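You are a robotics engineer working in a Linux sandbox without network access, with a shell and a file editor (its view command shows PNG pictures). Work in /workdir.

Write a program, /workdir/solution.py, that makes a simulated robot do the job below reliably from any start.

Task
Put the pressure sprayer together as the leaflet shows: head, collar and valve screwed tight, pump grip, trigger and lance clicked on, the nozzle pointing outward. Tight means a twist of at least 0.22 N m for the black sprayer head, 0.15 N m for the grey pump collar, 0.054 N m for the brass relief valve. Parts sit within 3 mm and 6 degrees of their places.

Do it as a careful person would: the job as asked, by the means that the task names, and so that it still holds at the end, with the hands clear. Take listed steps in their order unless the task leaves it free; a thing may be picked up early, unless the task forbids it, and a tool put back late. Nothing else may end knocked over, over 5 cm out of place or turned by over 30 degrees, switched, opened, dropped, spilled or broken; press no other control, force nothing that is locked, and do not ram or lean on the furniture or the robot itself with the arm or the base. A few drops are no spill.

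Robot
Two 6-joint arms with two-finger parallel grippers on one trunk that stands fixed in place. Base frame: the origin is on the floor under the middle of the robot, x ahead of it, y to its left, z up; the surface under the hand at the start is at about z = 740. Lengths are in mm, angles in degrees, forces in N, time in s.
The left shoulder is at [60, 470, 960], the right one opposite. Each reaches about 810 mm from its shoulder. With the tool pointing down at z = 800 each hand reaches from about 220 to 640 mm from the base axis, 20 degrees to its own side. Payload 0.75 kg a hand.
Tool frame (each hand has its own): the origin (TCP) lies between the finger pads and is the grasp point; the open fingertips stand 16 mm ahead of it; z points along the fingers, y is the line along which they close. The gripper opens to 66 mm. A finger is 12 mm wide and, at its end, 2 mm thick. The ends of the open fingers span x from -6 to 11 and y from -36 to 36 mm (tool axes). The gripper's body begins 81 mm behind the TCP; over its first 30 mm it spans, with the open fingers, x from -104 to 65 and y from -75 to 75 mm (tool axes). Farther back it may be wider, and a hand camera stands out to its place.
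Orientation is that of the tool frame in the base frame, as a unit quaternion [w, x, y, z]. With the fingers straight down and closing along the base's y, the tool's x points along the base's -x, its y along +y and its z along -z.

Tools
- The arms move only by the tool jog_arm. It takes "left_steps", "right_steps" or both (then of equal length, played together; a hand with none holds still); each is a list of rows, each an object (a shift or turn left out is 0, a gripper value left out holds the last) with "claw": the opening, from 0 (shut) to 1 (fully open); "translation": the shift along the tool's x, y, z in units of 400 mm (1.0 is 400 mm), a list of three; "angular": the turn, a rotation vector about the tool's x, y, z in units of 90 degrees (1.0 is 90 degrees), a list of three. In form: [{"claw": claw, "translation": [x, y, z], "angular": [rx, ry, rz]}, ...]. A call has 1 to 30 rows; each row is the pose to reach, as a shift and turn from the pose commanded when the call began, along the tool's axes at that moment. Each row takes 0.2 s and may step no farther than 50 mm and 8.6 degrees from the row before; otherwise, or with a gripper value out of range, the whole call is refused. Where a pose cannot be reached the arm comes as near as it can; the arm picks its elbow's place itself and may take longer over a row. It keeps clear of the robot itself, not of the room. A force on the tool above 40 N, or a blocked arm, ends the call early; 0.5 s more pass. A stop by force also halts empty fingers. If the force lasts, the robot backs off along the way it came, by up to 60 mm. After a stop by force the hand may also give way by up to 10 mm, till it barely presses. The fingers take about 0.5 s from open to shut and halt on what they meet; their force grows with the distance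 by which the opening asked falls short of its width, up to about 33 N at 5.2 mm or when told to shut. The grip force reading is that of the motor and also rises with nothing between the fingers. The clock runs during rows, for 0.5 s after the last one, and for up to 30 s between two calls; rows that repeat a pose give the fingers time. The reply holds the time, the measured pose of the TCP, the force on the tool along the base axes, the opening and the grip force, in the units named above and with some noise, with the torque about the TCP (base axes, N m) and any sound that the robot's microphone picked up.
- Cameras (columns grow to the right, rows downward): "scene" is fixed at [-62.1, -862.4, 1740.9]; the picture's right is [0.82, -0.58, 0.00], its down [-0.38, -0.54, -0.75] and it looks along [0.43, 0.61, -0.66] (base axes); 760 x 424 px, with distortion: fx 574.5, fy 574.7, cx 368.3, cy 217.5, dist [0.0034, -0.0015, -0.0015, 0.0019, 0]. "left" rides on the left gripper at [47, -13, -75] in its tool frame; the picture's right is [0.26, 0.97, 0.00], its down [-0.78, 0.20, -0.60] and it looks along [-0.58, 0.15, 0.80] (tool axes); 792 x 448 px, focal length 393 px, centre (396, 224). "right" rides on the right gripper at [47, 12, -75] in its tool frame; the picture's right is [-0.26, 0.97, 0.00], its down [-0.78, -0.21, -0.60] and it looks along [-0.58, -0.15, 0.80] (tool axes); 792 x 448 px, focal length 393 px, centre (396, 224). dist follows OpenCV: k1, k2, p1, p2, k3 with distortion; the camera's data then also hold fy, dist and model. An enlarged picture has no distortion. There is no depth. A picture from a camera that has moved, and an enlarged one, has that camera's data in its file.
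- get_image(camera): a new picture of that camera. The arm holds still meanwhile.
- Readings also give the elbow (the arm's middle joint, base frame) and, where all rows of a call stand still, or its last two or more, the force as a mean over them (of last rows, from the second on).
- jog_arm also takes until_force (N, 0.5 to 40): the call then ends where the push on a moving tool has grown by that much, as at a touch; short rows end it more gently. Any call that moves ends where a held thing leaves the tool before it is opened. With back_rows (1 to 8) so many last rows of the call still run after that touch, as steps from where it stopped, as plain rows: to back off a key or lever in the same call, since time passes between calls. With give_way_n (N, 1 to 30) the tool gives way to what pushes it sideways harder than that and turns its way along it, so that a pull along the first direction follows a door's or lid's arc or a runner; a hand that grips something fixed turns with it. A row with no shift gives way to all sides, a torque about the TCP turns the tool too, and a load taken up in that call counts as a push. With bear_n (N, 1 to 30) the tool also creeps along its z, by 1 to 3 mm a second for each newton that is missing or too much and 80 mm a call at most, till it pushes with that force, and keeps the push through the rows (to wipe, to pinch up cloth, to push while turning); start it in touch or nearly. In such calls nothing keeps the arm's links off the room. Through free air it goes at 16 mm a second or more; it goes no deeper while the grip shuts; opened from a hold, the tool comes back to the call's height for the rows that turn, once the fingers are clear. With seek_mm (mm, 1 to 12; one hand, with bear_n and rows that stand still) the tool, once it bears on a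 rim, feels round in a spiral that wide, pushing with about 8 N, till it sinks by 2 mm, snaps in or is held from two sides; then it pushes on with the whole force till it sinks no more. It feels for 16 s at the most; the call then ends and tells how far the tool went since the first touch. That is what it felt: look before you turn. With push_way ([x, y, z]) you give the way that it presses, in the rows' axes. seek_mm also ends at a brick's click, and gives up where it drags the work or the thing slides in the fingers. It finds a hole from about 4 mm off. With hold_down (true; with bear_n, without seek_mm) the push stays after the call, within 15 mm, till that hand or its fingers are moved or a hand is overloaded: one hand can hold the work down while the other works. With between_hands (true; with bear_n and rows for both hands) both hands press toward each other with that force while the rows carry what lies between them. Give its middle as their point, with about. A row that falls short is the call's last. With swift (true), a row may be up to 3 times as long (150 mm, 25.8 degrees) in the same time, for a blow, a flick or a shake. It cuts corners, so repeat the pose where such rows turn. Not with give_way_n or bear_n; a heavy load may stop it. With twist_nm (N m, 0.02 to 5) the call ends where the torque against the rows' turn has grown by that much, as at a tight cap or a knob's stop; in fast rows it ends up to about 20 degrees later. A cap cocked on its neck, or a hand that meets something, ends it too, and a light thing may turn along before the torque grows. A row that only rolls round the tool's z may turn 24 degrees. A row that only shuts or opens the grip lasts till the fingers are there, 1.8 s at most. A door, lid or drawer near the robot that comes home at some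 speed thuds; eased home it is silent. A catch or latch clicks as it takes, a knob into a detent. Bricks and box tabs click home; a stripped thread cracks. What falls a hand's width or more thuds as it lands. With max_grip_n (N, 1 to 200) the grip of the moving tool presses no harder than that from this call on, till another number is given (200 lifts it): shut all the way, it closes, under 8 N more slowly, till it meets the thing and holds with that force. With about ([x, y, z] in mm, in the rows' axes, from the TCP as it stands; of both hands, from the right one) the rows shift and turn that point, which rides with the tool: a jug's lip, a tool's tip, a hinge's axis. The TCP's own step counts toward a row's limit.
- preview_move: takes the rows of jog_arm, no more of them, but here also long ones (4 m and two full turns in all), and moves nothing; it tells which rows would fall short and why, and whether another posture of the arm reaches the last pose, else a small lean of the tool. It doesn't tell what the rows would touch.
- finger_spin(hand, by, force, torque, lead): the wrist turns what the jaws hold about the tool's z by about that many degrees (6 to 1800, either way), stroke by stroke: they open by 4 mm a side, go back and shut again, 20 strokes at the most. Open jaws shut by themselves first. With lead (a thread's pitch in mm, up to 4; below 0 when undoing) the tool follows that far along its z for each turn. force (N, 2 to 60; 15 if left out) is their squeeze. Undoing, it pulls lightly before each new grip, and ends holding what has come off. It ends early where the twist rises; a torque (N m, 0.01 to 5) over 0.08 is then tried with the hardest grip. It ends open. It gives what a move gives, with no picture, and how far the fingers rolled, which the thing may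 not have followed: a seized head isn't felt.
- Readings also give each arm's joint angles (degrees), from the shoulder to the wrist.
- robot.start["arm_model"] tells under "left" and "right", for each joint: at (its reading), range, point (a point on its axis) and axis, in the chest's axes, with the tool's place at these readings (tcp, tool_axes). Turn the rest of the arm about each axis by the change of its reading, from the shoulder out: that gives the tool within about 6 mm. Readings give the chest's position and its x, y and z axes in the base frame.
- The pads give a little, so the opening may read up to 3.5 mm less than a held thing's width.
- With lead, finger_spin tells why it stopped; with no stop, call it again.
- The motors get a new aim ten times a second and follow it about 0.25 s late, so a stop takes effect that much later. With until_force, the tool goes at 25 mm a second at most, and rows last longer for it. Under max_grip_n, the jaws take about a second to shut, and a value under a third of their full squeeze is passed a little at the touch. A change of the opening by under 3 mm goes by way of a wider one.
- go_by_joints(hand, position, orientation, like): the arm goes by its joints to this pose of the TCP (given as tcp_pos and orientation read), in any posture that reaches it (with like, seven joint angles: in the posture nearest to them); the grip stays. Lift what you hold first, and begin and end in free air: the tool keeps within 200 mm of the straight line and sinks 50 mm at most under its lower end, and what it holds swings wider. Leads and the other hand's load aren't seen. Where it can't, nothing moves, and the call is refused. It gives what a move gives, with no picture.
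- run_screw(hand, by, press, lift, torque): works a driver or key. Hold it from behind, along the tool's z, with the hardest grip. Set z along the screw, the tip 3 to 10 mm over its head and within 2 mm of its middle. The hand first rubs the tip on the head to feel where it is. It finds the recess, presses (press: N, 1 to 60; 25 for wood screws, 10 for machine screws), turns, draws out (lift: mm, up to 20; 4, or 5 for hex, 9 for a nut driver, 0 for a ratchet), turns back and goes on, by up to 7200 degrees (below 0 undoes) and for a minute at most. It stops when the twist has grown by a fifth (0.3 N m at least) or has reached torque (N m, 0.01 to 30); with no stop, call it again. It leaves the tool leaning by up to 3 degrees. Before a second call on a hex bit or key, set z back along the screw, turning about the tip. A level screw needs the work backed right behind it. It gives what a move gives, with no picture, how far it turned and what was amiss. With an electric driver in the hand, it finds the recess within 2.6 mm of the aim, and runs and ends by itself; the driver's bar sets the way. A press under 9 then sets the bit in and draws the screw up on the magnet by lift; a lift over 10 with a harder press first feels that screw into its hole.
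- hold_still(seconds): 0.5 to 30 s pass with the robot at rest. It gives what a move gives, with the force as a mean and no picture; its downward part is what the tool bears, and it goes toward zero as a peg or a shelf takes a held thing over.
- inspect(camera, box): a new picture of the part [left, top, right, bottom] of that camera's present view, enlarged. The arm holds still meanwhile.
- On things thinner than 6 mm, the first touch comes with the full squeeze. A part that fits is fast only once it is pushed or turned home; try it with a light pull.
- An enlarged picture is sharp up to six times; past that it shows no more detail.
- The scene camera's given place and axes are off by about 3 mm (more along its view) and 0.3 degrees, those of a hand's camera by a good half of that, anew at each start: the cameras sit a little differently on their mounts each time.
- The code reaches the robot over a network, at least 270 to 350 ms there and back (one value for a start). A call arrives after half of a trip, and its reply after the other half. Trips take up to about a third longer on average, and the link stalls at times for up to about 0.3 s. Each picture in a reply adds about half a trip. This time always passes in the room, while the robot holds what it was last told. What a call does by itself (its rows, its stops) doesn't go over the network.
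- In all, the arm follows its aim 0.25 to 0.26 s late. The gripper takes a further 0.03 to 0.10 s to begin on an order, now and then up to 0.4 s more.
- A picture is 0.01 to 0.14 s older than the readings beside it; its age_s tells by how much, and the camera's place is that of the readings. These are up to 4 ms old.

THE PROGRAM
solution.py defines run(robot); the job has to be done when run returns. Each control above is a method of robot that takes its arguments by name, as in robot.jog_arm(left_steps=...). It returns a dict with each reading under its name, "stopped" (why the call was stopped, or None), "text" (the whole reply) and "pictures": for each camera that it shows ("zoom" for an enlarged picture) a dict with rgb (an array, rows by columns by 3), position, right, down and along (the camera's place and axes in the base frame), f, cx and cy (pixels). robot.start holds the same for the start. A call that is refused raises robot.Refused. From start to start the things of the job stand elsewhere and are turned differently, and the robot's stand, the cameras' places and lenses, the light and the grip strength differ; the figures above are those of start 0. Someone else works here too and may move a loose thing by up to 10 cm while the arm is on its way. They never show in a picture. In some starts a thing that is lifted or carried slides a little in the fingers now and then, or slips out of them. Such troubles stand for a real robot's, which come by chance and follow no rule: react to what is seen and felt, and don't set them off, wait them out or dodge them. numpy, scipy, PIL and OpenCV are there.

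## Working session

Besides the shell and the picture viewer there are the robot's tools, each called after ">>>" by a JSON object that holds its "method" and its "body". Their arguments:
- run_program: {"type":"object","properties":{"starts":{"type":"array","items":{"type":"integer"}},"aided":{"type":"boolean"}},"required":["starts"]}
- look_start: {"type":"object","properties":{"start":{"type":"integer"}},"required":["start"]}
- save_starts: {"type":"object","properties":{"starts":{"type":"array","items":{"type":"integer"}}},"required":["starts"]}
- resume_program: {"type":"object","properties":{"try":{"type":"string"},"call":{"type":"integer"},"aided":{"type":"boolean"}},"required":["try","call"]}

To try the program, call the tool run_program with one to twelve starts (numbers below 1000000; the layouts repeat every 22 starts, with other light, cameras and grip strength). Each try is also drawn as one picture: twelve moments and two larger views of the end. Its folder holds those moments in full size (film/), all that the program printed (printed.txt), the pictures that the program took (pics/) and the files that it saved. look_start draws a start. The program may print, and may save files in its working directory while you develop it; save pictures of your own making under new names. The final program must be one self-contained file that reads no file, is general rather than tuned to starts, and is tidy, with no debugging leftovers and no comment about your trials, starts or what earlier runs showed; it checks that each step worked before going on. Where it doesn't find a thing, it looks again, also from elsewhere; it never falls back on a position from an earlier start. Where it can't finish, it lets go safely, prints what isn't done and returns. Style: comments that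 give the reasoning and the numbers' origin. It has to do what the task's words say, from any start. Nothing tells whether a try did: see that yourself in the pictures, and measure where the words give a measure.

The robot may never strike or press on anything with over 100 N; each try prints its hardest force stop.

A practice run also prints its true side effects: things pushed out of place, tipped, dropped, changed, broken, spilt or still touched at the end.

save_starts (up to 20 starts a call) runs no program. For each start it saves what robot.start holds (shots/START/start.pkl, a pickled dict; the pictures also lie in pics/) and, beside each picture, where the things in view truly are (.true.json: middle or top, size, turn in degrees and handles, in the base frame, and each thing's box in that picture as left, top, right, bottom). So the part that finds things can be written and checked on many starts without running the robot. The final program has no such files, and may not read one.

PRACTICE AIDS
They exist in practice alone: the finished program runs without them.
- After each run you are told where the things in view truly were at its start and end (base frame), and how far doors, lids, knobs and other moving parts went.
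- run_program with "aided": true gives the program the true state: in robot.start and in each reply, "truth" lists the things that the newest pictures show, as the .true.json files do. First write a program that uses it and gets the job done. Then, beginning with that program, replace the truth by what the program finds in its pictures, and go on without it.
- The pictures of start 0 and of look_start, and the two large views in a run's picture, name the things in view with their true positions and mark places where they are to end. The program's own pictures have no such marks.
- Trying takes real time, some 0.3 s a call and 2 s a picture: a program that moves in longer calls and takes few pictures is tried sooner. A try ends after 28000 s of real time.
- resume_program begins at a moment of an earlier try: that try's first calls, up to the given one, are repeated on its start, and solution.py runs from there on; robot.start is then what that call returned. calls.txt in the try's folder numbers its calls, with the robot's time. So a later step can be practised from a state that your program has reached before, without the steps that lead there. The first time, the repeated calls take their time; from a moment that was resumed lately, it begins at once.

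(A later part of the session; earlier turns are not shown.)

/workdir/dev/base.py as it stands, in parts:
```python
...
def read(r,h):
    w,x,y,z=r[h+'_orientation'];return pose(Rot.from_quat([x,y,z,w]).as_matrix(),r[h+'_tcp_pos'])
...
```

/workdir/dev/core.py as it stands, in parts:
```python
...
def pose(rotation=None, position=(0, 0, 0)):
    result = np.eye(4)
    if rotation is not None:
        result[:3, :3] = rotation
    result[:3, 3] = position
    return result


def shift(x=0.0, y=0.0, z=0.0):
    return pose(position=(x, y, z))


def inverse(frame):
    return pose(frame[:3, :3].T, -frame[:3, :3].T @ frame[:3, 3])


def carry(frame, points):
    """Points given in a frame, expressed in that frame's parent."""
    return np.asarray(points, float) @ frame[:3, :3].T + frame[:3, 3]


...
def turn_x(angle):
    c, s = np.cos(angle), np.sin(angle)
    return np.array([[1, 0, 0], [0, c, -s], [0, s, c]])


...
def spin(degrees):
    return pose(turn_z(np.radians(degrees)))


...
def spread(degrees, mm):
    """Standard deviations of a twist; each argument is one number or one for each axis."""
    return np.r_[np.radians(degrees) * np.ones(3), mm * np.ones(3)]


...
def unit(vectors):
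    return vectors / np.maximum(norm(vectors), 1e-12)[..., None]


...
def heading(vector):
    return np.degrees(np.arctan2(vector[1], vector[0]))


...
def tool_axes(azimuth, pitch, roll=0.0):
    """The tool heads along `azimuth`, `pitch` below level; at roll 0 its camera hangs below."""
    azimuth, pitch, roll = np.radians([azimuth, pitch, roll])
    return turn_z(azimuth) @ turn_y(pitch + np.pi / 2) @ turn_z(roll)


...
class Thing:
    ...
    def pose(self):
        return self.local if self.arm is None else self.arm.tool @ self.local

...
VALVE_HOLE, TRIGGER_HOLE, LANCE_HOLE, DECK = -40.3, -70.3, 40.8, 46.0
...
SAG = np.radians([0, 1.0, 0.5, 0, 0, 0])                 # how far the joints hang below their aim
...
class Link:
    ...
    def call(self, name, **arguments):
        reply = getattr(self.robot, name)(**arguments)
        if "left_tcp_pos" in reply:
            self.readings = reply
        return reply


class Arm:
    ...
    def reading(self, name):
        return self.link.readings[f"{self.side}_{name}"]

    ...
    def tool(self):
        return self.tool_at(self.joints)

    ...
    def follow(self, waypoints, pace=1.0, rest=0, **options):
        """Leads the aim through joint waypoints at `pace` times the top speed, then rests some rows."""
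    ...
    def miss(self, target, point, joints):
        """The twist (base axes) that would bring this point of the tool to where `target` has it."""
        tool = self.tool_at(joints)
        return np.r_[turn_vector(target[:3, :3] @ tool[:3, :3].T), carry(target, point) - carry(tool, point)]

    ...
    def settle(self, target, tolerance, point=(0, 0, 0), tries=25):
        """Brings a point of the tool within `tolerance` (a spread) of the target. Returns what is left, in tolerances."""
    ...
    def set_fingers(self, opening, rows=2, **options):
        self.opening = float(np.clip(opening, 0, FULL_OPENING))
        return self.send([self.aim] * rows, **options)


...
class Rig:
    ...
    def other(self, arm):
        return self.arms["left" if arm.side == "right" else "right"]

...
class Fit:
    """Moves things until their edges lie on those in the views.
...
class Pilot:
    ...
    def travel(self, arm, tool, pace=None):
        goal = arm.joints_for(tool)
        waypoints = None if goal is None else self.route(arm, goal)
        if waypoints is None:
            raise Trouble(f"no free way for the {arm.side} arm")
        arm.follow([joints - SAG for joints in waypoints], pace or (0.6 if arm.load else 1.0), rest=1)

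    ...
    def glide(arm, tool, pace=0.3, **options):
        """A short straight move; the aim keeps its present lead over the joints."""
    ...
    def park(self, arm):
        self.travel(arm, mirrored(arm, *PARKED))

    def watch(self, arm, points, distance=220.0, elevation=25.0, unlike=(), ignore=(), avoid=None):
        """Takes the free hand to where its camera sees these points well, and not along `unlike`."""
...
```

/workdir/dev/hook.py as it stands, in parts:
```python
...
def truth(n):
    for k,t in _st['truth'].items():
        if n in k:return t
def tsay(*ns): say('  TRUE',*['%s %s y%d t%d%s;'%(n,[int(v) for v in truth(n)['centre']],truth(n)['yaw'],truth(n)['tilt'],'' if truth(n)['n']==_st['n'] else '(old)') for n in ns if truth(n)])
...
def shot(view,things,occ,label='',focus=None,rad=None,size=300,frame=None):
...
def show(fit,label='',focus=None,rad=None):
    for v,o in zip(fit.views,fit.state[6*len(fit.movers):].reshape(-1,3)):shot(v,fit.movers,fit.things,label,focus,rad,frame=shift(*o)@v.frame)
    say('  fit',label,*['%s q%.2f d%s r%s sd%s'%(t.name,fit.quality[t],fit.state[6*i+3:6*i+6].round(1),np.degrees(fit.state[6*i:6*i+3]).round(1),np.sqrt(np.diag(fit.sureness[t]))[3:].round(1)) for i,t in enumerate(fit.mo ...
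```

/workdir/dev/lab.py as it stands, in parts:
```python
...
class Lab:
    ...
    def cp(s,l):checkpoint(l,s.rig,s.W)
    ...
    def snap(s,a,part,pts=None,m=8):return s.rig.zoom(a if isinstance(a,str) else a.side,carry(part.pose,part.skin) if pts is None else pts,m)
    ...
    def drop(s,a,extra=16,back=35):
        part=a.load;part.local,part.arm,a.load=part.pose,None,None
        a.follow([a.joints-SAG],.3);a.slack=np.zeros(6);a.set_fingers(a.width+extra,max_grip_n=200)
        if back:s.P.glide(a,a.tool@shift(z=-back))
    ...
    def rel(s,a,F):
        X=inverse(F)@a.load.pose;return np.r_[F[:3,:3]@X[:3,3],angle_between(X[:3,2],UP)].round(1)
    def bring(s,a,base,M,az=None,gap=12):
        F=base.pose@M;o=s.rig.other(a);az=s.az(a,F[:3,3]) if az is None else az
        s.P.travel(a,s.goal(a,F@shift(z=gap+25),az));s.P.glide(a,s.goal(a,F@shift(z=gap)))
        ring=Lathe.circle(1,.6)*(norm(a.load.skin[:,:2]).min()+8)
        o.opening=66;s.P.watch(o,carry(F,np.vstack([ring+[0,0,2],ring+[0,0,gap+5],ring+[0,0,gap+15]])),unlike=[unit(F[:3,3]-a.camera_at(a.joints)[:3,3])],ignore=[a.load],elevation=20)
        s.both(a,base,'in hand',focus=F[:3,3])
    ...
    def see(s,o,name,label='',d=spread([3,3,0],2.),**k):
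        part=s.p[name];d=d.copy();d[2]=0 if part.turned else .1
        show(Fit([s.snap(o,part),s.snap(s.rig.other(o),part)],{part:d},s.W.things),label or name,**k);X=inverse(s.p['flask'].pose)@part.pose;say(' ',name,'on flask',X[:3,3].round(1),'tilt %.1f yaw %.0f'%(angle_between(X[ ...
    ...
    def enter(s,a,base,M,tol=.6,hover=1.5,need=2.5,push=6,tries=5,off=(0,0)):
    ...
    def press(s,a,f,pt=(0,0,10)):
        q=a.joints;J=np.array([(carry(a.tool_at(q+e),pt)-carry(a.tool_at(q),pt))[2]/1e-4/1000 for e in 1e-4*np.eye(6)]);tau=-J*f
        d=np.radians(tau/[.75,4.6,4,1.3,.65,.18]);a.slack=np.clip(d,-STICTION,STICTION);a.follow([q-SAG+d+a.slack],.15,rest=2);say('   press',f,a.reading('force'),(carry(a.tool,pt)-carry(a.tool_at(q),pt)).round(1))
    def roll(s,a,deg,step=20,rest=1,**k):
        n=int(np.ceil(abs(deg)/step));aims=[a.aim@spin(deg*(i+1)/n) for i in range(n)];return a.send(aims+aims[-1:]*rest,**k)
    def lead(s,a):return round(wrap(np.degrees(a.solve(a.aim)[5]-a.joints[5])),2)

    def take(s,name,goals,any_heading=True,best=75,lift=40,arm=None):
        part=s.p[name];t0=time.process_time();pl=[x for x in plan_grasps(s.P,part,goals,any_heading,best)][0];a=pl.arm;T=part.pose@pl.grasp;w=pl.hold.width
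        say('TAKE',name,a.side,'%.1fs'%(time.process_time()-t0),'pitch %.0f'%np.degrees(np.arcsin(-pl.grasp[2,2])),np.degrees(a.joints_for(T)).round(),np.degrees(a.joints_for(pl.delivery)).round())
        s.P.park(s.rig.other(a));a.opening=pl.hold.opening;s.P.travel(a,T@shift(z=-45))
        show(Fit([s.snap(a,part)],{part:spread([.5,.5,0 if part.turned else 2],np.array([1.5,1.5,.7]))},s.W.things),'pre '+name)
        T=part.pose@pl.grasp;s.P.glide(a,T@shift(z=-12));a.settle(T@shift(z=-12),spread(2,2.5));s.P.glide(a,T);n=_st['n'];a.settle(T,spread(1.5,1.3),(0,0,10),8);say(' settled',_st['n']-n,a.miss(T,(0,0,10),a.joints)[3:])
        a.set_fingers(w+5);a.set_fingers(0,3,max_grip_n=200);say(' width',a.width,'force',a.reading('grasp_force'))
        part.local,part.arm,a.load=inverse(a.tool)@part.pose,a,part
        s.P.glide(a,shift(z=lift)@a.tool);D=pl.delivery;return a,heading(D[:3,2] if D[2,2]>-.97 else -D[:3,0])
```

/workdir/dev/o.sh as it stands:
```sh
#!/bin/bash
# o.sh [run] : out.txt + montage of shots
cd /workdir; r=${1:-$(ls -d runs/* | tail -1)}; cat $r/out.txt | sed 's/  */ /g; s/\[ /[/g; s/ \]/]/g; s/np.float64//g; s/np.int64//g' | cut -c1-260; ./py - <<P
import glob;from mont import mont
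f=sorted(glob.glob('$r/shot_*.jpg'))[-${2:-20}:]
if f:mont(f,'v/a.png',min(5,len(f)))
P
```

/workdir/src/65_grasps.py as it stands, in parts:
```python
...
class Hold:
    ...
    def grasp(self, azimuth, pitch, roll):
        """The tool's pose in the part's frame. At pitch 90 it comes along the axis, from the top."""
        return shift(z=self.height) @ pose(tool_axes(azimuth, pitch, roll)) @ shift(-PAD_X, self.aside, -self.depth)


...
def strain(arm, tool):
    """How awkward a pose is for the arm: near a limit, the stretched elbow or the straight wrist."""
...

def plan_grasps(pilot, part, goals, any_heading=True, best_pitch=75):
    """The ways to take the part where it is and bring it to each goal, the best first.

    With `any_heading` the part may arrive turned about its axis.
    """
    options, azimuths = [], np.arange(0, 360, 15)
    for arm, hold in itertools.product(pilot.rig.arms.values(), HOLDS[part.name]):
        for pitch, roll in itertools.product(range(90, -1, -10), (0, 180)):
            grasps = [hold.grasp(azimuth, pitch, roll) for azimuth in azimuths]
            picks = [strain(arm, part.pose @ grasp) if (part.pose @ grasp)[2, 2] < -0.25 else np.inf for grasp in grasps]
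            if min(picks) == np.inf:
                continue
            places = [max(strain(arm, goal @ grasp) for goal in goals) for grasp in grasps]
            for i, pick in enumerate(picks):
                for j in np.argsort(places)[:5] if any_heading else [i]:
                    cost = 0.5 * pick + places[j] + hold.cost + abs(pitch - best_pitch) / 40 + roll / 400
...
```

View /workdir/v/m.png

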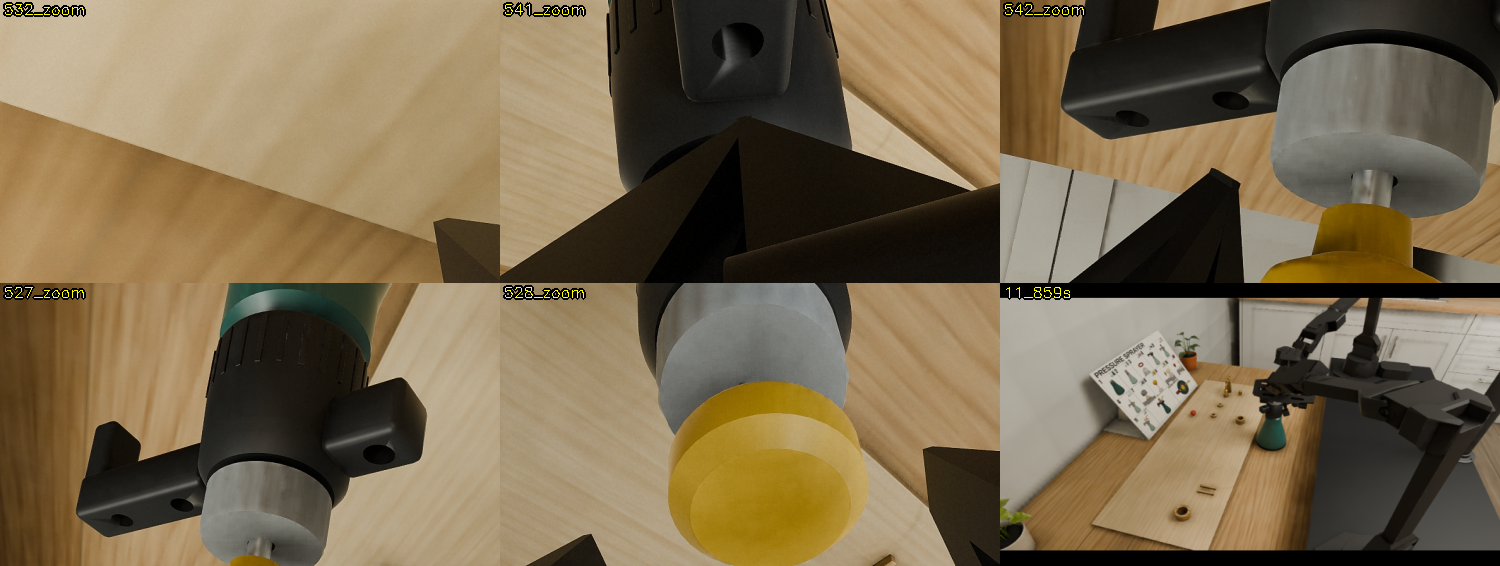

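```bash
cd /workdir && python3 - <<'E'
import re
s=open('src/65_grasps.py').read()
s=s.replace("def plan_grasps(pilot, part, goals, any_heading=True, best_pitch=75):","def plan_grasps(pilot, part, goals, any_heading=True, best_pitch=75, pitches=range(90, -1, -10)):")
s=s.replace("itertools.product(range(90, -1, -10), (0, 180))","itertools.product(pitches, (0, 180))")
open('src/65_grasps.py','w').write(s)
E
cat > dev/x7.py <<'E'
def tidy(s):
    p=s.p;fl=p['flask'];h=p['head']
    fl.local=shift(*h.pose[:2,3],740);h.local=fl.pose@shift(z=136)@spin(heading(h.pose[:3,0]))
    for n,z in dict(strainer=65,seal=153,barrel=83,rod=87,collar=188.4,grip=214.3).items():p[n].local=fl.pose@shift(z=z)
def run(robot):
    s=Lab(robot,('030_start23','valve'));L,R,P,p=s.L,s.R,s.P,s.p;fl=p['flask'];h=p['head'];v=p['valve'];tidy(s)
    v.arm=R.load=None;v.local=shift(526,-288,774)@pose(turn_x(np.pi))
    P.glide(R,R.tool@shift(z=-40));R.opening=66;P.park(L)
    P.watch(R,carry(v.pose,v.skin),150,40);V=[s.snap(R,v)];P.watch(R,carry(v.pose,v.skin),150,40,unlike=[unit(v.centre-V[0].frame[:3,3])]);V.append(s.snap(R,v))
    show(Fit(V,{v:spread([2,2,0],2.)},s.W.things),'inverted');say(v.pose[:3,3])
    best=None
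    for yaw in range(0,360,45):
        G=shift(500,-280,749+9.5)@spin(yaw)@pose(turn_x(np.pi/2))@shift(z=-17)
        pl=plan_grasps(P,v,[G],True,-45,(-40,-45,-50))
        if pl:
            keep=v.local;v.local=G;F=h.pose@shift(VALVE_HOLE,0,DECK);p2=plan_grasps(P,v,[F@shift(z=35),F@shift(z=-4)],True,60,range(60,-1,-10));v.local=keep
            c=strain(pl[0].arm,pl[0].delivery)+strain(pl[0].arm,v.pose@pl[0].grasp)+(p2[0].grasp[2,2]*3 if p2 else 99);say(yaw,c,p2 and p2[0].grasp[2,2])
            if best is None or c<best[0]:best=c,G
    G=best[1]
    a,az=s.take('valve',[G],best=-45,pitches=(-40,-45,-50));D=s.plan.delivery
    P.travel(a,shift(z=30)@D);shot(s.snap(a,v),[v],s.W.things);P.glide(a,shift(z=6)@D);a.settle(D,spread(2,1.5),(0,0,10),6);s.drop(a);tsay('valve');s.cp('lying')
    show(Fit([s.snap(a,v)],{v:spread([9,9,0],4.)},s.W.things),'lying');tsay('valve');say(v.centre)
    M=shift(VALVE_HOLE,0,DECK);F=h.pose@M
    a,az=s.take('valve',[F@shift(z=35),F@shift(z=-4)],best=60);o=s.rig.other(a)
    s.bring(a,h,M,az,gap=8);tsay('valve');s.cp('valve')
    assert s.enter(a,h,M,need=1.5,push=6,tries=3);F=h.pose@M
    s.press(a,3);say(s.rel(a,F));tsay('valve');s.drop(a,10);s.see(o,'valve');s.cp('valve_in')
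E
python3 - <<'E'
s=open('/workdir/dev/lab.py').read()
s=s.replace("lift=40,arm=None):\n        part=s.p[name];t0=time.process_time();pl=[x for x in plan_grasps(s.P,part,goals,any_heading,best)][0];","lift=40,arm=None,**k):\n        part=s.p[name];t0=time.process_time();pl=s.plan=[x for x in plan_grasps(s.P,part,goals,any_heading,best,**k)][0];")
open('/workdir/dev/lab.py','w').write(s)
E
./build dev/lab.py dev/x7.py
```

```text
(no output)
```

>>> {"method": "resume_program", "body": {"try": "030_start23", "call": 478, "aided": true}}

```text
start 23: the program ran to its end; ended at 968 s after 55 calls; force stops 0; side effects: none; picture: runs/031_start23/film.png
truly, at the start (base frame, mm): teal sprayer flask middle [486.0, 43.0, 824.0], turned -66.0 degrees; white strainer tube middle [512.0, 429.0, 797.0], turned 64.0 degrees; red neck seal middle [470.0, 270.0, 759.0], turned -90.0 degrees; brass pump barrel middle [590.0, 378.0, 808.0], turned 150.0 degrees; piston rod middle [470.0, -90.0, 820.0], turned -90.0 degrees; black sprayer head middle [617.0, 183.0, 780.0], turned 157.0 degrees; grey pump collar middle [386.0, 162.0, 754.0], turned 158.0 degrees; yellow pump grip middle [309.0, -132.0, 755.0], turned -14.0 degrees; brass relief valve middle [478.0, -359.0, 761.0], turned -57.0 degrees; red thumb trigger middle [657.0, -86.0, 760.0], turned -86.0 degrees; brass spray lance middle [580.0, -285.0, 789.0], turned -90.0 degrees; sprayer kit board middle [560.0, 40.0, 776.0], turned -90.0 degrees
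truly, at the end (base frame, mm): teal sprayer flask middle [336.0, -12.0, 815.0], turned 48.0 degrees; piston rod middle [336.0, -12.0, 898.0], turned 89.0 degrees; black sprayer head middle [324.0, -25.0, 907.0], turned 46.0 degrees; grey pump collar middle [336.0, -12.0, 937.0], turned -32.0 degrees; yellow pump grip middle [336.0, -12.0, 970.0], turned -109.0 degrees; brass relief valve middle [308.0, -41.0, 929.0], turned -107.0 degrees; red thumb trigger middle [657.0, -86.0, 760.0], turned -86.0 degrees; brass spray lance middle [580.0, -285.0, 789.0], turned -90.0 degrees; sprayer kit board middle [560.0, 40.0, 776.0], turned -90.0 degrees
```

```bash
cd /workdir && dev/o.sh
```

```text
[484 p2 875s] fit inverted valve q0.74 d[1.2 -0.1 -0.] r[-0. 0.5 -0.] sd[0.3 0.2 0.4] cam [-0.3 -0.1 -0.1]
[484 p2 875s] [527.12 -287.85 774.05]
[484 p2 875s] 0 -1.8518537342227885 -0.7660444431189779
[484 p2 875s] 45 0.02775651197160456 -0.1736481776669303
[484 p2 875s] 180 -1.3739441974096405 -0.6427876096865394
[484 p2 875s] TAKE valve right 0.4s pitch -40 [38. 61. 62. -45. 86. 125.] [36. 59. 60. -30. 89. -49.]
[487 p3 884s] fit pre valve valve q0.78 d[0.6 0.2 -0.2] r[-0.1 -0. -0.] sd[0.1 0.6 0.3] cam []
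[489 p3 888s] settled 0 [-0.32 -0.03 -0.67]
[491 p3 891s] width 14.1 force 32.8
[502 p4 912s] TRUE valve [500, -276, 757] y-180 t90;
[502 p4 912s] CHECKPOINT lying call 502
[503 p5 912s] fit lying valve q0.75 d[-1. 2.9 -0.3] r[-0.6 -0.1 0.] sd[0.1 0.7 0.3] cam []
[503 p5 912s] TRUE valve [500, -276, 757] y-180 t90;
[503 p5 912s] [501.57 -277.52 756.67]
[503 p5 912s] TAKE valve right 0.7s pitch 50 [4. 46. 95. 64. 60. -135.] [75. 33. 65. -38. 94. -78.]
[506 p6 920s] fit pre valve valve q0.77 d[0.1 -0.7 -0.1] r[-0. 0.1 0.] sd[0.1 0.3 0.5] cam []
[508 p6 925s] settled 0 [0.64 -0.73 -0.33]
[510 p6 928s] width 14.1 force 33.1
[517 p8 948s] fit in hand valve q0.68 d[-0.5 0.1 0.8] r[0.3 1.1 -0.] sd[0.1 0.1 0.4] head q0.75 d[-0.5 0.6 -0.3] r[0.1 0. 0.3] sd[0.2 0.1 0.4] cam [-0.3 -0.2 -0.1]
[517 p8 948s] TRUE valve [309, -41, 942] y-106 t0;
[517 p8 948s] CHECKPOINT valve call 517
[521 p8 955s] hover 4 [-0.1 -0.4 1.8 0.4]
[522 p8 956s] sink [0.1 0. 1.4 0.3] F [-1.5, -4.4, 1.1]
[523 p8 958s] sink [0.2 0.2 -1.2 0.5] F [-0.9, -3.3, 0.7]
[524 p8 959s] sink [0.3 0.8 -2. 0.4] F [0.2, 0.5, 1.6]
[525 p8 960s] sink [0.5 0.3 -4.6 0.7] F [-1.4, -5.1, 2.5]
[527 p10 960s] fit entered? valve q0.66 d[-0. 0. 0.] r[0.1 0.9 0.] sd[0.2 0.1 0.4] head q0.75 d[0.3 -0.1 0.5] r[0. 0.2 0.3] sd[0.2 0.1 0.4] cam [-0.4 -0.3 -0.2]
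[527 p10 960s] seen [0.2 0.4 -5.1 0.5]
[528 p10 963s] press 3 [1.1, 4.7, 6.4] [-0.1 -0.1 -0.2]
[528 p10 963s] [0.1 0.3 -5.3 0.6]
[528 p10 963s] TRUE valve [309, -41, 929] y-107 t0;
[533 p12 967s] fit valve valve q0.74 d[-0.1 0.2 0.2] r[-0.2 -0.3 -0.] sd[0.4 0.3 0.1] cam [0.5 0.2 0.2]
[533 p12 967s] valve on flask [-27.9 -28.8 177.2] tilt 0.1 yaw -105
[533 p12 967s] TRUE valve [308, -41, 929] y-107 t0; flask [336, -12, 815] y48 t0;
[533 p12 967s] CHECKPOINT valve_in call 533
```

View /workdir/v/a.png

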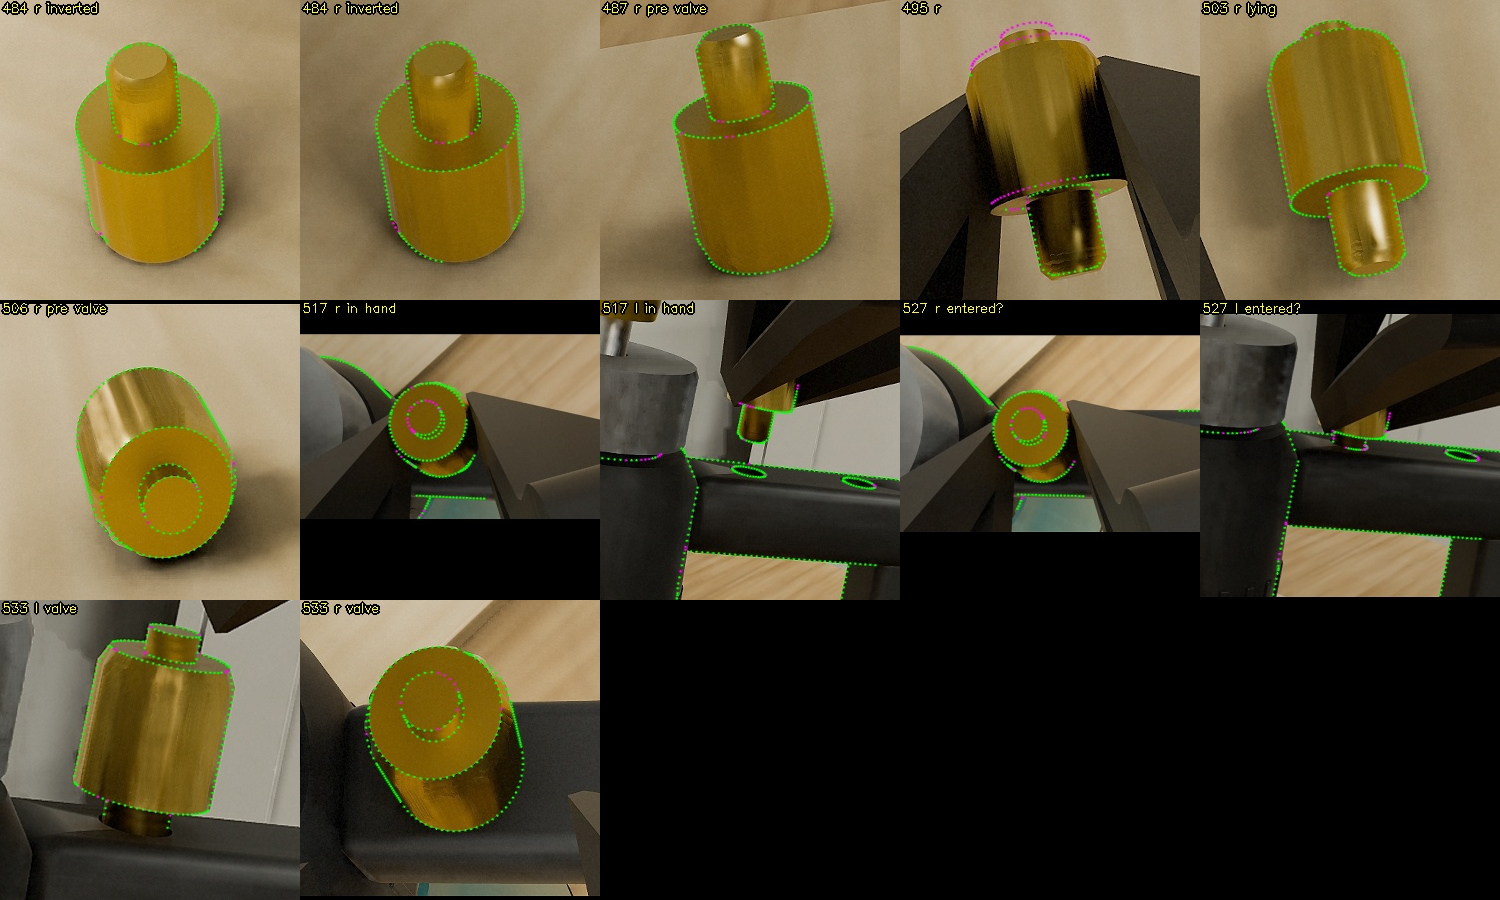

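```bash
cd /workdir && cat >> dev/lab.py <<'E'
    def rows(s,a,seq,**k):
        """seq of (roll from now, opening)"""
        st=[dict(angular=[0,0,r/90],claw=o/66) for r,o in seq];r=s.rig.link.call('jog_arm',**{a.side+'_steps':st},**k);a.aim=a.aim@spin(seq[-1][0]);a.opening=seq[-1][1];return r
def tidy(s):
    p=s.p;fl=p['flask'];h=p['head']
    fl.local=shift(*h.pose[:2,3],740);h.local=fl.pose@shift(z=136)@spin(heading(h.pose[:3,0]))
    for n,z in dict(strainer=65,seal=153,barrel=83,rod=87,collar=188.4,grip=214.3).items():p[n].local=fl.pose@shift(z=z)
E
cat > dev/x7.py <<'E'
def run(robot):
    s=Lab(robot,('031_start23','valve_in'));L,R,P,p=s.L,s.R,s.P,s.p;fl=p['flask'];h=p['head'];v=p['valve'];tidy(s);a=R;o=L
    T=h.pose@shift(VALVE_HOLE,0,DECK+14)@pose(tool_axes(0,81,0))@shift(-1,0,-10);a.opening=25
    P.travel(a,T@shift(z=-22));P.glide(a,T);a.settle(T,spread(1.2,.8),(0,0,10),12);say(a.miss(T,(0,0,10),a.joints)[3:])
    shot(s.snap(o,v,m=30),[v],s.W.things,rad=50);shot(s.snap(a,v,m=20),[v],s.W.things,rad=30);s.cp('valve_over')
    s.rows(a,[(-22,23)]*2)
    for i in range(9):
        t0=_st['t'];s.rows(a,[(0,13),(22,13),(44,13),(44,13),(44,23),(22,23),(0,23),(0,23)]*3)
        say('strokes %.1fs'%(_st['t']-t0),a.miss(T@spin(-22),(0,0,10),a.joints)[3:],a.reading('force'));tsay('valve','flask')
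        if i%3==2:s.see(o,'valve',d=spread(1,1.));s.cp('valve%d'%i)
E
./build dev/lab.py dev/x7.py
```

```text
(no output)
```

>>> {"method": "resume_program", "body": {"try": "031_start23", "call": 533, "aided": true}}

```text
start 23: the program ran to its end; ended at 1058 s after 27 calls; force stops 0; side effects: sp valve is still touched; sp knob is still touched; picture: runs/032_start23/film.png
truly, at the start (base frame, mm): teal sprayer flask middle [486.0, 43.0, 824.0], turned -66.0 degrees; white strainer tube middle [512.0, 429.0, 797.0], turned 64.0 degrees; red neck seal middle [470.0, 270.0, 759.0], turned -90.0 degrees; brass pump barrel middle [590.0, 378.0, 808.0], turned 150.0 degrees; piston rod middle [470.0, -90.0, 820.0], turned -90.0 degrees; black sprayer head middle [617.0, 183.0, 780.0], turned 157.0 degrees; grey pump collar middle [386.0, 162.0, 754.0], turned 158.0 degrees; yellow pump grip middle [309.0, -132.0, 755.0], turned -14.0 degrees; brass relief valve middle [478.0, -359.0, 761.0], turned -57.0 degrees; red thumb trigger middle [657.0, -86.0, 760.0], turned -86.0 degrees; brass spray lance middle [580.0, -285.0, 789.0], turned -90.0 degrees; sprayer kit board middle [560.0, 40.0, 776.0], turned -90.0 degrees
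truly, at the end (base frame, mm): teal sprayer flask middle [338.0, -20.0, 815.0], turned 37.0 degrees; piston rod middle [338.0, -20.0, 898.0], turned -75.0 degrees; black sprayer head middle [323.0, -31.0, 907.0], turned 35.0 degrees; grey pump collar middle [338.0, -20.0, 937.0], turned -43.0 degrees; yellow pump grip middle [338.0, -19.0, 970.0], turned 87.0 degrees; brass relief valve middle [305.0, -43.0, 926.0], turned 12.0 degrees; red thumb trigger middle [657.0, -86.0, 760.0], turned -86.0 degrees; brass spray lance middle [580.0, -285.0, 789.0], turned -90.0 degrees; sprayer kit board middle [560.0, 40.0, 776.0], turned -90.0 degrees
```

```bash
cd /workdir && dev/o.sh
```

```text
[542 p0 984s] [0.03 0.63 0.15]
[544 p2 984s] CHECKPOINT valve_over call 544
[546 p2 995s] strokes 8.1s [-2.64 -0.5 -1.93] [1.6, 4.2, -0.4]
[546 p2 995s] TRUE valve [308, -42, 929] y136 t0; flask [336, -13, 815] y48 t0;
[547 p2 1002s] strokes 6.8s [-2.34 -0.43 -3.04] [1.4, 3.4, -0.7]
[547 p2 1002s] TRUE valve [307, -42, 928] y31 t0; flask [336, -15, 815] y46 t0;
[548 p2 1010s] strokes 7.7s [-1.42 -0.22 -3.33] [-0.3, 0.4, -2.0]
[548 p2 1010s] TRUE valve [306, -42, 928] y-85 t0; flask [336, -16, 815] y44 t0;
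[550 p4 1010s] fit valve valve q0.77 d[1.9 -2.1 -1.3] r[0.4 -0.2 0.] sd[0.4 0.3 0.1] cam [0.2 0.3 0.1]
[550 p4 1010s] valve on flask [-29.6 -30.4 175.8] tilt 0.3 yaw -105
[550 p4 1010s] TRUE valve [306, -42, 928] y-85 t0; flask [336, -16, 815] y44 t0;
[550 p4 1010s] CHECKPOINT valve2 call 550
[551 p4 1018s] strokes 8.6s [-0.42 -0.72 -4.02] [0.0, 1.5, -0.6]
[551 p4 1018s] TRUE valve [305, -41, 927] y161 t0; flask [336, -15, 815] y41 t0;
[552 p4 1026s] strokes 7.7s [-1.03 -1.49 -4.76] [1.4, 2.2, -0.3]
[552 p4 1026s] TRUE valve [305, -42, 927] y47 t0; flask [336, -17, 815] y41 t0;
[553 p4 1034s] strokes 7.6s [-0.72 -0.97 -5.14] [0.0, 0.8, 0.0]
[553 p4 1034s] TRUE valve [304, -43, 927] y-54 t0; flask [336, -19, 815] y40 t0;
[555 p6 1034s] fit valve valve q0.78 d[1.5 -1. -1.2] r[0. -0. -0.] sd[0.4 0.3 0.1] cam [0.2 0.3 0.2]
[555 p6 1034s] valve on flask [-31. -31.6 174.6] tilt 0.4 yaw -105
[555 p6 1034s] TRUE valve [304, -43, 927] y-54 t0; flask [336, -19, 815] y40 t0;
[555 p6 1034s] CHECKPOINT valve5 call 555
[556 p6 1042s] strokes 8.7s [0.4 -1.03 -5.12] [-1.0, -1.6, -0.8]
[556 p6 1042s] TRUE valve [304, -42, 926] y-166 t0; flask [336, -19, 815] y38 t0;
[557 p6 1050s] strokes 8.0s [-1.23 -0.16 -5.35] [-0.1, 0.8, -1.1]
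[557 p6 1050s] TRUE valve [305, -44, 926] y99 t0; flask [337, -20, 815] y39 t0;
[558 p6 1057s] strokes 6.7s [-1.34 -0.47 -5.65] [1.0, 3.2, 0.5]
[558 p6 1057s] TRUE valve [305, -43, 926] y12 t0; flask [338, -20, 815] y37 t0;
[560 p8 1057s] fit valve valve q0.76 d[-0.4 0.7 -0.9] r[-0.1 -0.1 0.] sd[0.4 0.3 0.1] cam [0.3 0.2 0.2]
[560 p8 1057s] valve on flask [-30.2 -31.5 173.8] tilt 0.4 yaw -105
[560 p8 1057s] TRUE valve [305, -43, 926] y12 t0; flask [338, -20, 815] y37 t0;
[560 p8 1057s] CHECKPOINT valve8 call 560
```

View /workdir/v/a.png

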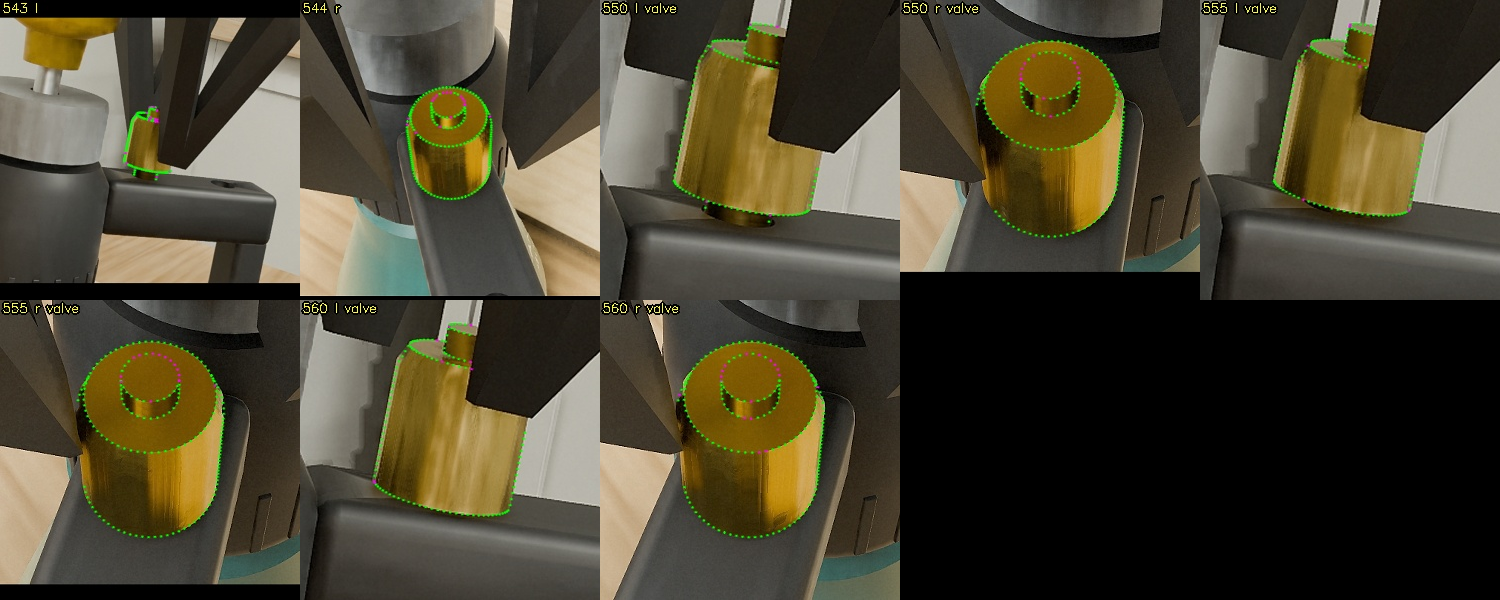

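```bash
cd /workdir && cat > dev/x7.py <<'E'
def run(robot):
    s=Lab(robot,('032_start23','valve8'));L,R,P,p=s.L,s.R,s.P,s.p;fl=p['flask'];h=p['head'];v=p['valve'];a=R;o=L
    h.local=shift(338,-20,876)@spin(35);tidy(s)
    def centre():
        f=Fit([s.snap(a,h),s.snap(o,h)],{h:spread([.1,.1,3],np.array([2,2,.5])),v:spread(.3,2.)},s.W.things);say(f.quality.values(),(inverse(h.pose)@v.pose)[:3,3],heading(h.pose[:3,0]));tidy(s)
        T=h.pose@shift(VALVE_HOLE,0,DECK+12)@pose(tool_axes(0,79,-20))@shift(-1,0,-10);a.settle(T,spread(1.5,1.2),(0,0,10),8);return T
    for i in range(3):
        T=centre()
        s.rows(a,[(0,13),(20,13),(40,13),(40,13),(40,23),(20,23),(0,23),(0,23)]*3)
        say(a.miss(T,(0,0,10),a.joints)[3:],a.reading('force'));tsay('valve','flask','grip')
    s.cp('valve_down')
    for f,w in ((0,13),(0,13),(2,13),(2,13),(5,13),(5,0),(9,0),(14,0),(20,0)):
        T=centre();a.set_fingers(w);aim=a.aim
        if f:s.press(a,f)
        m=[]
        for k in range(3):s.roll(a,8,4);m.append((s.lead(a),a.reading('moment')[2]))
        say(f,w,a.reading('grasp_force'),m,a.reading('force'));tsay('valve','flask','grip')
        a.follow([a.joints-SAG],.3);a.slack=np.zeros(6);a.set_fingers(23)
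        if f==5 and w==13:s.cp('valve_tight')
    s.see(o,'valve',d=spread(1,1.))
E
./build dev/lab.py dev/x7.py
```

```text
(no output)
```

>>> {"method": "resume_program", "body": {"try": "032_start23", "call": 560, "aided": true}}

```text
start 23: the program ran to its end; ended at 1246 s after 124 calls; force stops 0; side effects: none; picture: runs/033_start23/film.png
truly, at the start (base frame, mm): teal sprayer flask middle [486.0, 43.0, 824.0], turned -66.0 degrees; white strainer tube middle [512.0, 429.0, 797.0], turned 64.0 degrees; red neck seal middle [470.0, 270.0, 759.0], turned -90.0 degrees; brass pump barrel middle [590.0, 378.0, 808.0], turned 150.0 degrees; piston rod middle [470.0, -90.0, 820.0], turned -90.0 degrees; black sprayer head middle [617.0, 183.0, 780.0], turned 157.0 degrees; grey pump collar middle [386.0, 162.0, 754.0], turned 158.0 degrees; yellow pump grip middle [309.0, -132.0, 755.0], turned -14.0 degrees; brass relief valve middle [478.0, -359.0, 761.0], turned -57.0 degrees; red thumb trigger middle [657.0, -86.0, 760.0], turned -86.0 degrees; brass spray lance middle [580.0, -285.0, 789.0], turned -90.0 degrees; sprayer kit board middle [560.0, 40.0, 776.0], turned -90.0 degrees
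truly, at the end (base frame, mm): teal sprayer flask middle [335.0, -32.0, 815.0], turned -25.0 degrees; piston rod middle [334.0, -32.0, 898.0], turned 177.0 degrees; black sprayer head middle [319.0, -24.0, 907.0], turned -27.0 degrees; grey pump collar middle [335.0, -32.0, 937.0], turned -105.0 degrees; yellow pump grip middle [334.0, -32.0, 970.0], turned -21.0 degrees; brass relief valve middle [299.0, -14.0, 925.0], turned -168.0 degrees; red thumb trigger middle [657.0, -86.0, 760.0], turned -86.0 degrees; brass spray lance middle [580.0, -285.0, 789.0], turned -90.0 degrees; sprayer kit board middle [560.0, 40.0, 776.0], turned -90.0 degrees
```

```bash
cd /workdir && dev/o.sh
```

```text
[562 p2 1058s] dict_values([(0.7367354683624926), (0.7137944035799445)]) [-39.85 -0.32 37.58] 35.162544544456345
[566 p2 1072s] [0.88 -1.21 -0.58] [4.5, 8.7, 0.0]
[566 p2 1072s] TRUE valve [303, -43, 925] y-92 t0; flask [336, -21, 815] y35 t0; grip [336, -22, 970] y83 t0;
[568 p4 1072s] dict_values([(0.7214595813756769), (0.701691077686635)]) [-40.11 -0.17 37.22] 33.50541859963969
[571 p4 1083s] [2.11 -1.21 -1.53] [1.1, 2.9, -0.2]
[571 p4 1083s] TRUE valve [305, -34, 926] y-148 t0; flask [345, -39, 815] y-5 t0; grip [345, -37, 970] y17 t1;
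[573 p6 1083s] dict_values([(0.15302349789270833), (0.3547838568400066)]) [-41.42 0.47 34.87] 30.85723797795025
[579 p6 1098s] [-0.09 0.46 -1.66] [0.9, 2.6, -0.7]
[579 p6 1098s] TRUE valve [305, -37, 925] y-147 t0; flask [345, -42, 815] y-4 t0; grip [345, -40, 970] y2 t1;
[579 p6 1098s] CHECKPOINT valve_down call 579
[581 p8 1098s] dict_values([(0.16673001870265086), (0.345510848211701)]) [-38.64 -0.07 34.34] 28.673712140891784
[590 p8 1111s] 0 13 0.5 [((0.49), 0.12), ((0.42), 0.11), ((0.79), 0.12)] [1.0, 3.3, -1.4]
[590 p8 1111s] TRUE valve [309, -39, 927] y-146 t1; flask [346, -42, 816] y-3 t1; grip [349, -43, 971] y1 t1;
[594 p10 1114s] dict_values([(0.1581514941555959), (0.32491024401737006)]) [-39.41 2.62 36.85] 28.27924335592646
[601 p10 1127s] 0 13 0.2 [((0.68), 0.11), ((0.23), 0.11), ((0.67), 0.12)] [2.0, 6.2, -0.9]
[601 p10 1127s] TRUE valve [306, -27, 926] y-154 t1; flask [343, -37, 816] y-11 t1; grip [345, -36, 970] y-7 t1;
[605 p12 1130s] dict_values([(0.17460160900683344), (0.23412647386204616)]) [-36.62 6.45 35.05] 28.533262029035388
[609 p12 1139s] press 2 [0.1, 1.4, 1.4] [-0.7 -1.6 -1.2]
[612 p12 1143s] 2 13 0.0 [((0.27), 0.08), ((0.46), 0.09), ((0.39), 0.03)] [-0.7, -1.3, 1.2]
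[612 p12 1143s] TRUE valve [302, -24, 925] y-159 t0; flask [340, -36, 815] y-16 t0; grip [339, -35, 970] y-12 t0;
[616 p14 1146s] dict_values([(0.22678058131954695), (0.2250253414629751)]) [-36.91 10.46 33.3] 22.894130469115506
[619 p14 1152s] press 2 [-0.4, -1.4, 0.7] [-1.8 -1.1 -0.3]
[622 p14 1157s] 2 13 0.1 [((0.47), 0.05), ((0.22), 0.05), ((0.54), 0.1)] [-1.8, -4.6, 0.3]
[622 p14 1157s] TRUE valve [302, -24, 925] y-159 t0; flask [340, -36, 815] y-16 t0; grip [339, -35, 970] y-12 t0;
[626 p16 1160s] dict_values([(0.27182489272822663), (0.3066055631013922)]) [-37.58 16.71 34.] 20.7065747115942
[629 p16 1167s] press 5 [-0.1, -0.5, 2.9] [-2.8 -3.6 -6.4]
[632 p16 1172s] 5 13 0.1 [((0.2), 0.09), ((0.16), 0.08), ((0.49), 0.07)] [1.2, 0.6, 2.0]
[632 p16 1172s] TRUE valve [302, -24, 925] y-159 t0; flask [340, -36, 815] y-16 t0; grip [339, -35, 970] y-12 t0;
[634 p16 1174s] CHECKPOINT valve_tight call 634
[636 p18 1174s] dict_values([(0.27397291711750893), (0.2482197709355079)]) [-37.7 16.26 34.03] 20.058831193685595
[642 p18 1186s] press 5 [1.0, 1.1, 3.0] [-3.5 -3.6 -6.3]
[645 p18 1190s] 5 0 25.8 [((0.16), 0.11), ((0.52), 0.07), ((0.12), 0.07)] [-1.4, -5.1, 0.5]
[645 p18 1190s] TRUE valve [302, -24, 925] y-159 t0; flask [340, -36, 815] y-16 t0; grip [339, -35, 970] y-12 t0;
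[649 p20 1193s] dict_values([(0.27272724246295516), (0.23300904868655414)]) [-38.4 14.95 34.07] 17.755299735983456
[652 p20 1201s] press 9 [0.4, 0.7, 2.1] [-3.7 -5.3 -12.7]
[655 p20 1205s] 9 0 26.1 [((0.52), 0.1), ((0.19), 0.08), ((0.5), 0.07)] [-1.8, -3.8, 0.5]
[655 p20 1205s] TRUE valve [302, -24, 925] y-159 t0; flask [340, -36, 815] y-16 t0; grip [339, -35, 970] y-12 t0;
[659 p22 1208s] dict_values([(0.2659844457319813), (0.2290312960008163)]) [-38.24 13.09 34.06] 15.985639515522765
[666 p22 1221s] press 14 [0.8, 0.2, 3.1] [-5.8 -7.9 -19.]
[669 p22 1226s] 14 0 26.0 [((0.46), 0.11), ((0.15), 0.06), ((0.44), 0.1)] [0.4, -0.8, 1.3]
[669 p22 1226s] TRUE valve [301, -22, 925] y-160 t0; flask [339, -35, 815] y-17 t0; grip [338, -35, 970] y-13 t0;
[673 p24 1228s] dict_values([(0.2780689450498711), (0.2531220411149379)]) [-38.91 9.49 33.56] 13.397577978985263
[677 p24 1238s] press 20 [-0.2, -0.7, 1.7] [-7.8 -11.6 -27.7]
[680 p24 1243s] 20 0 25.8 [((0.12), 0.04), ((0.31), 0.06), ((0.15), 0.05)] [0.6, 0.8, 1.4]
[680 p24 1243s] TRUE valve [300, -18, 925] y-164 t0; flask [337, -34, 815] y-21 t0; grip [336, -34, 970] y-17 t0;
[684 p26 1245s] fit valve valve q0.28 d[-0.2 0.4 -1.] r[0. 0.1 0.] sd[0.4 0.3 0.2] cam [-0. 0.1 -0.]
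[684 p26 1245s] valve on flask [-39.6 0.3 168.6] tilt 0.3 yaw -105
[684 p26 1245s] TRUE valve [299, -14, 925] y-168 t0; flask [335, -32, 815] y-25 t0;
```

```bash
cd /workdir && cat > dev/x7.py <<'E'
def run(robot):
    s=Lab(robot,('033_start23','valve_down'));L,R,P,p=s.L,s.R,s.P,s.p;fl=p['flask'];h=p['head'];v=p['valve'];a=R;o=L
    a.set_fingers(25);P.glide(a,a.tool@shift(z=-20))
    def centre(first=False):
        h.local=shift(*truth('flask')['centre'][:2],876)@spin(truth('head')['yaw']);tidy(s);v.local=h.pose@shift(VALVE_HOLE,0,37.2)
        f=Fit([s.snap(a,h),s.snap(o,h)],{h:spread([.1,.1,1],np.array([1,1,.5])),v:spread(.3,1.)},s.W.things);say(np.round(list(f.quality.values()),2),(inverse(h.pose)@v.pose)[:3,3]);tidy(s)
        T=h.pose@shift(VALVE_HOLE,0,DECK+12)@pose(tool_axes(0,79,-12))@shift(-1,0,-10)
        if first:P.glide(a,T@shift(z=-20));P.glide(a,T)
        a.settle(T,spread(1.5,1.2),(0,0,10),8);return T
    centre(True)
    for f,w in ((0,13),(3,13),(5,0),(9,0),(14,0),(20,0)):
        T=centre();a.set_fingers(w);aim=a.aim
        if f:s.press(a,f)
        m=[]
        for k in range(3):s.roll(a,8,4);m.append((s.lead(a),a.reading('moment')[2]))
        say(f,w,a.reading('grasp_force'),m,a.reading('force'));tsay('valve','flask','grip')
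        a.follow([a.joints-SAG],.3);a.slack=np.zeros(6);a.set_fingers(23);tsay('valve','flask')
        if f==3:s.cp('valve_tight')
    s.see(o,'valve',d=spread(1,1.))
E
./build dev/lab.py dev/x7.py
```

```text
(no output)
```

>>> {"method": "resume_program", "body": {"try": "033_start23", "call": 579, "aided": true}}

```text
start 23: the program ran to its end; ended at 1210 s after 77 calls; force stops 0; side effects: none; picture: runs/034_start23/film.png
truly, at the start (base frame, mm): teal sprayer flask middle [486.0, 43.0, 824.0], turned -66.0 degrees; white strainer tube middle [512.0, 429.0, 797.0], turned 64.0 degrees; red neck seal middle [470.0, 270.0, 759.0], turned -90.0 degrees; brass pump barrel middle [590.0, 378.0, 808.0], turned 150.0 degrees; piston rod middle [470.0, -90.0, 820.0], turned -90.0 degrees; black sprayer head middle [617.0, 183.0, 780.0], turned 157.0 degrees; grey pump collar middle [386.0, 162.0, 754.0], turned 158.0 degrees; yellow pump grip middle [309.0, -132.0, 755.0], turned -14.0 degrees; brass relief valve middle [478.0, -359.0, 761.0], turned -57.0 degrees; red thumb trigger middle [657.0, -86.0, 760.0], turned -86.0 degrees; brass spray lance middle [580.0, -285.0, 789.0], turned -90.0 degrees; sprayer kit board middle [560.0, 40.0, 776.0], turned -90.0 degrees
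truly, at the end (base frame, mm): teal sprayer flask middle [339.0, -47.0, 815.0], turned -9.0 degrees; piston rod middle [338.0, -47.0, 898.0], turned -166.0 degrees; black sprayer head middle [321.0, -44.0, 907.0], turned -11.0 degrees; grey pump collar middle [339.0, -47.0, 937.0], turned -89.0 degrees; yellow pump grip middle [338.0, -47.0, 970.0], turned -4.0 degrees; brass relief valve middle [299.0, -40.0, 925.0], turned -160.0 degrees; red thumb trigger middle [657.0, -86.0, 760.0], turned -86.0 degrees; brass spray lance middle [580.0, -285.0, 789.0], turned -90.0 degrees; sprayer kit board middle [560.0, 40.0, 776.0], turned -90.0 degrees
```

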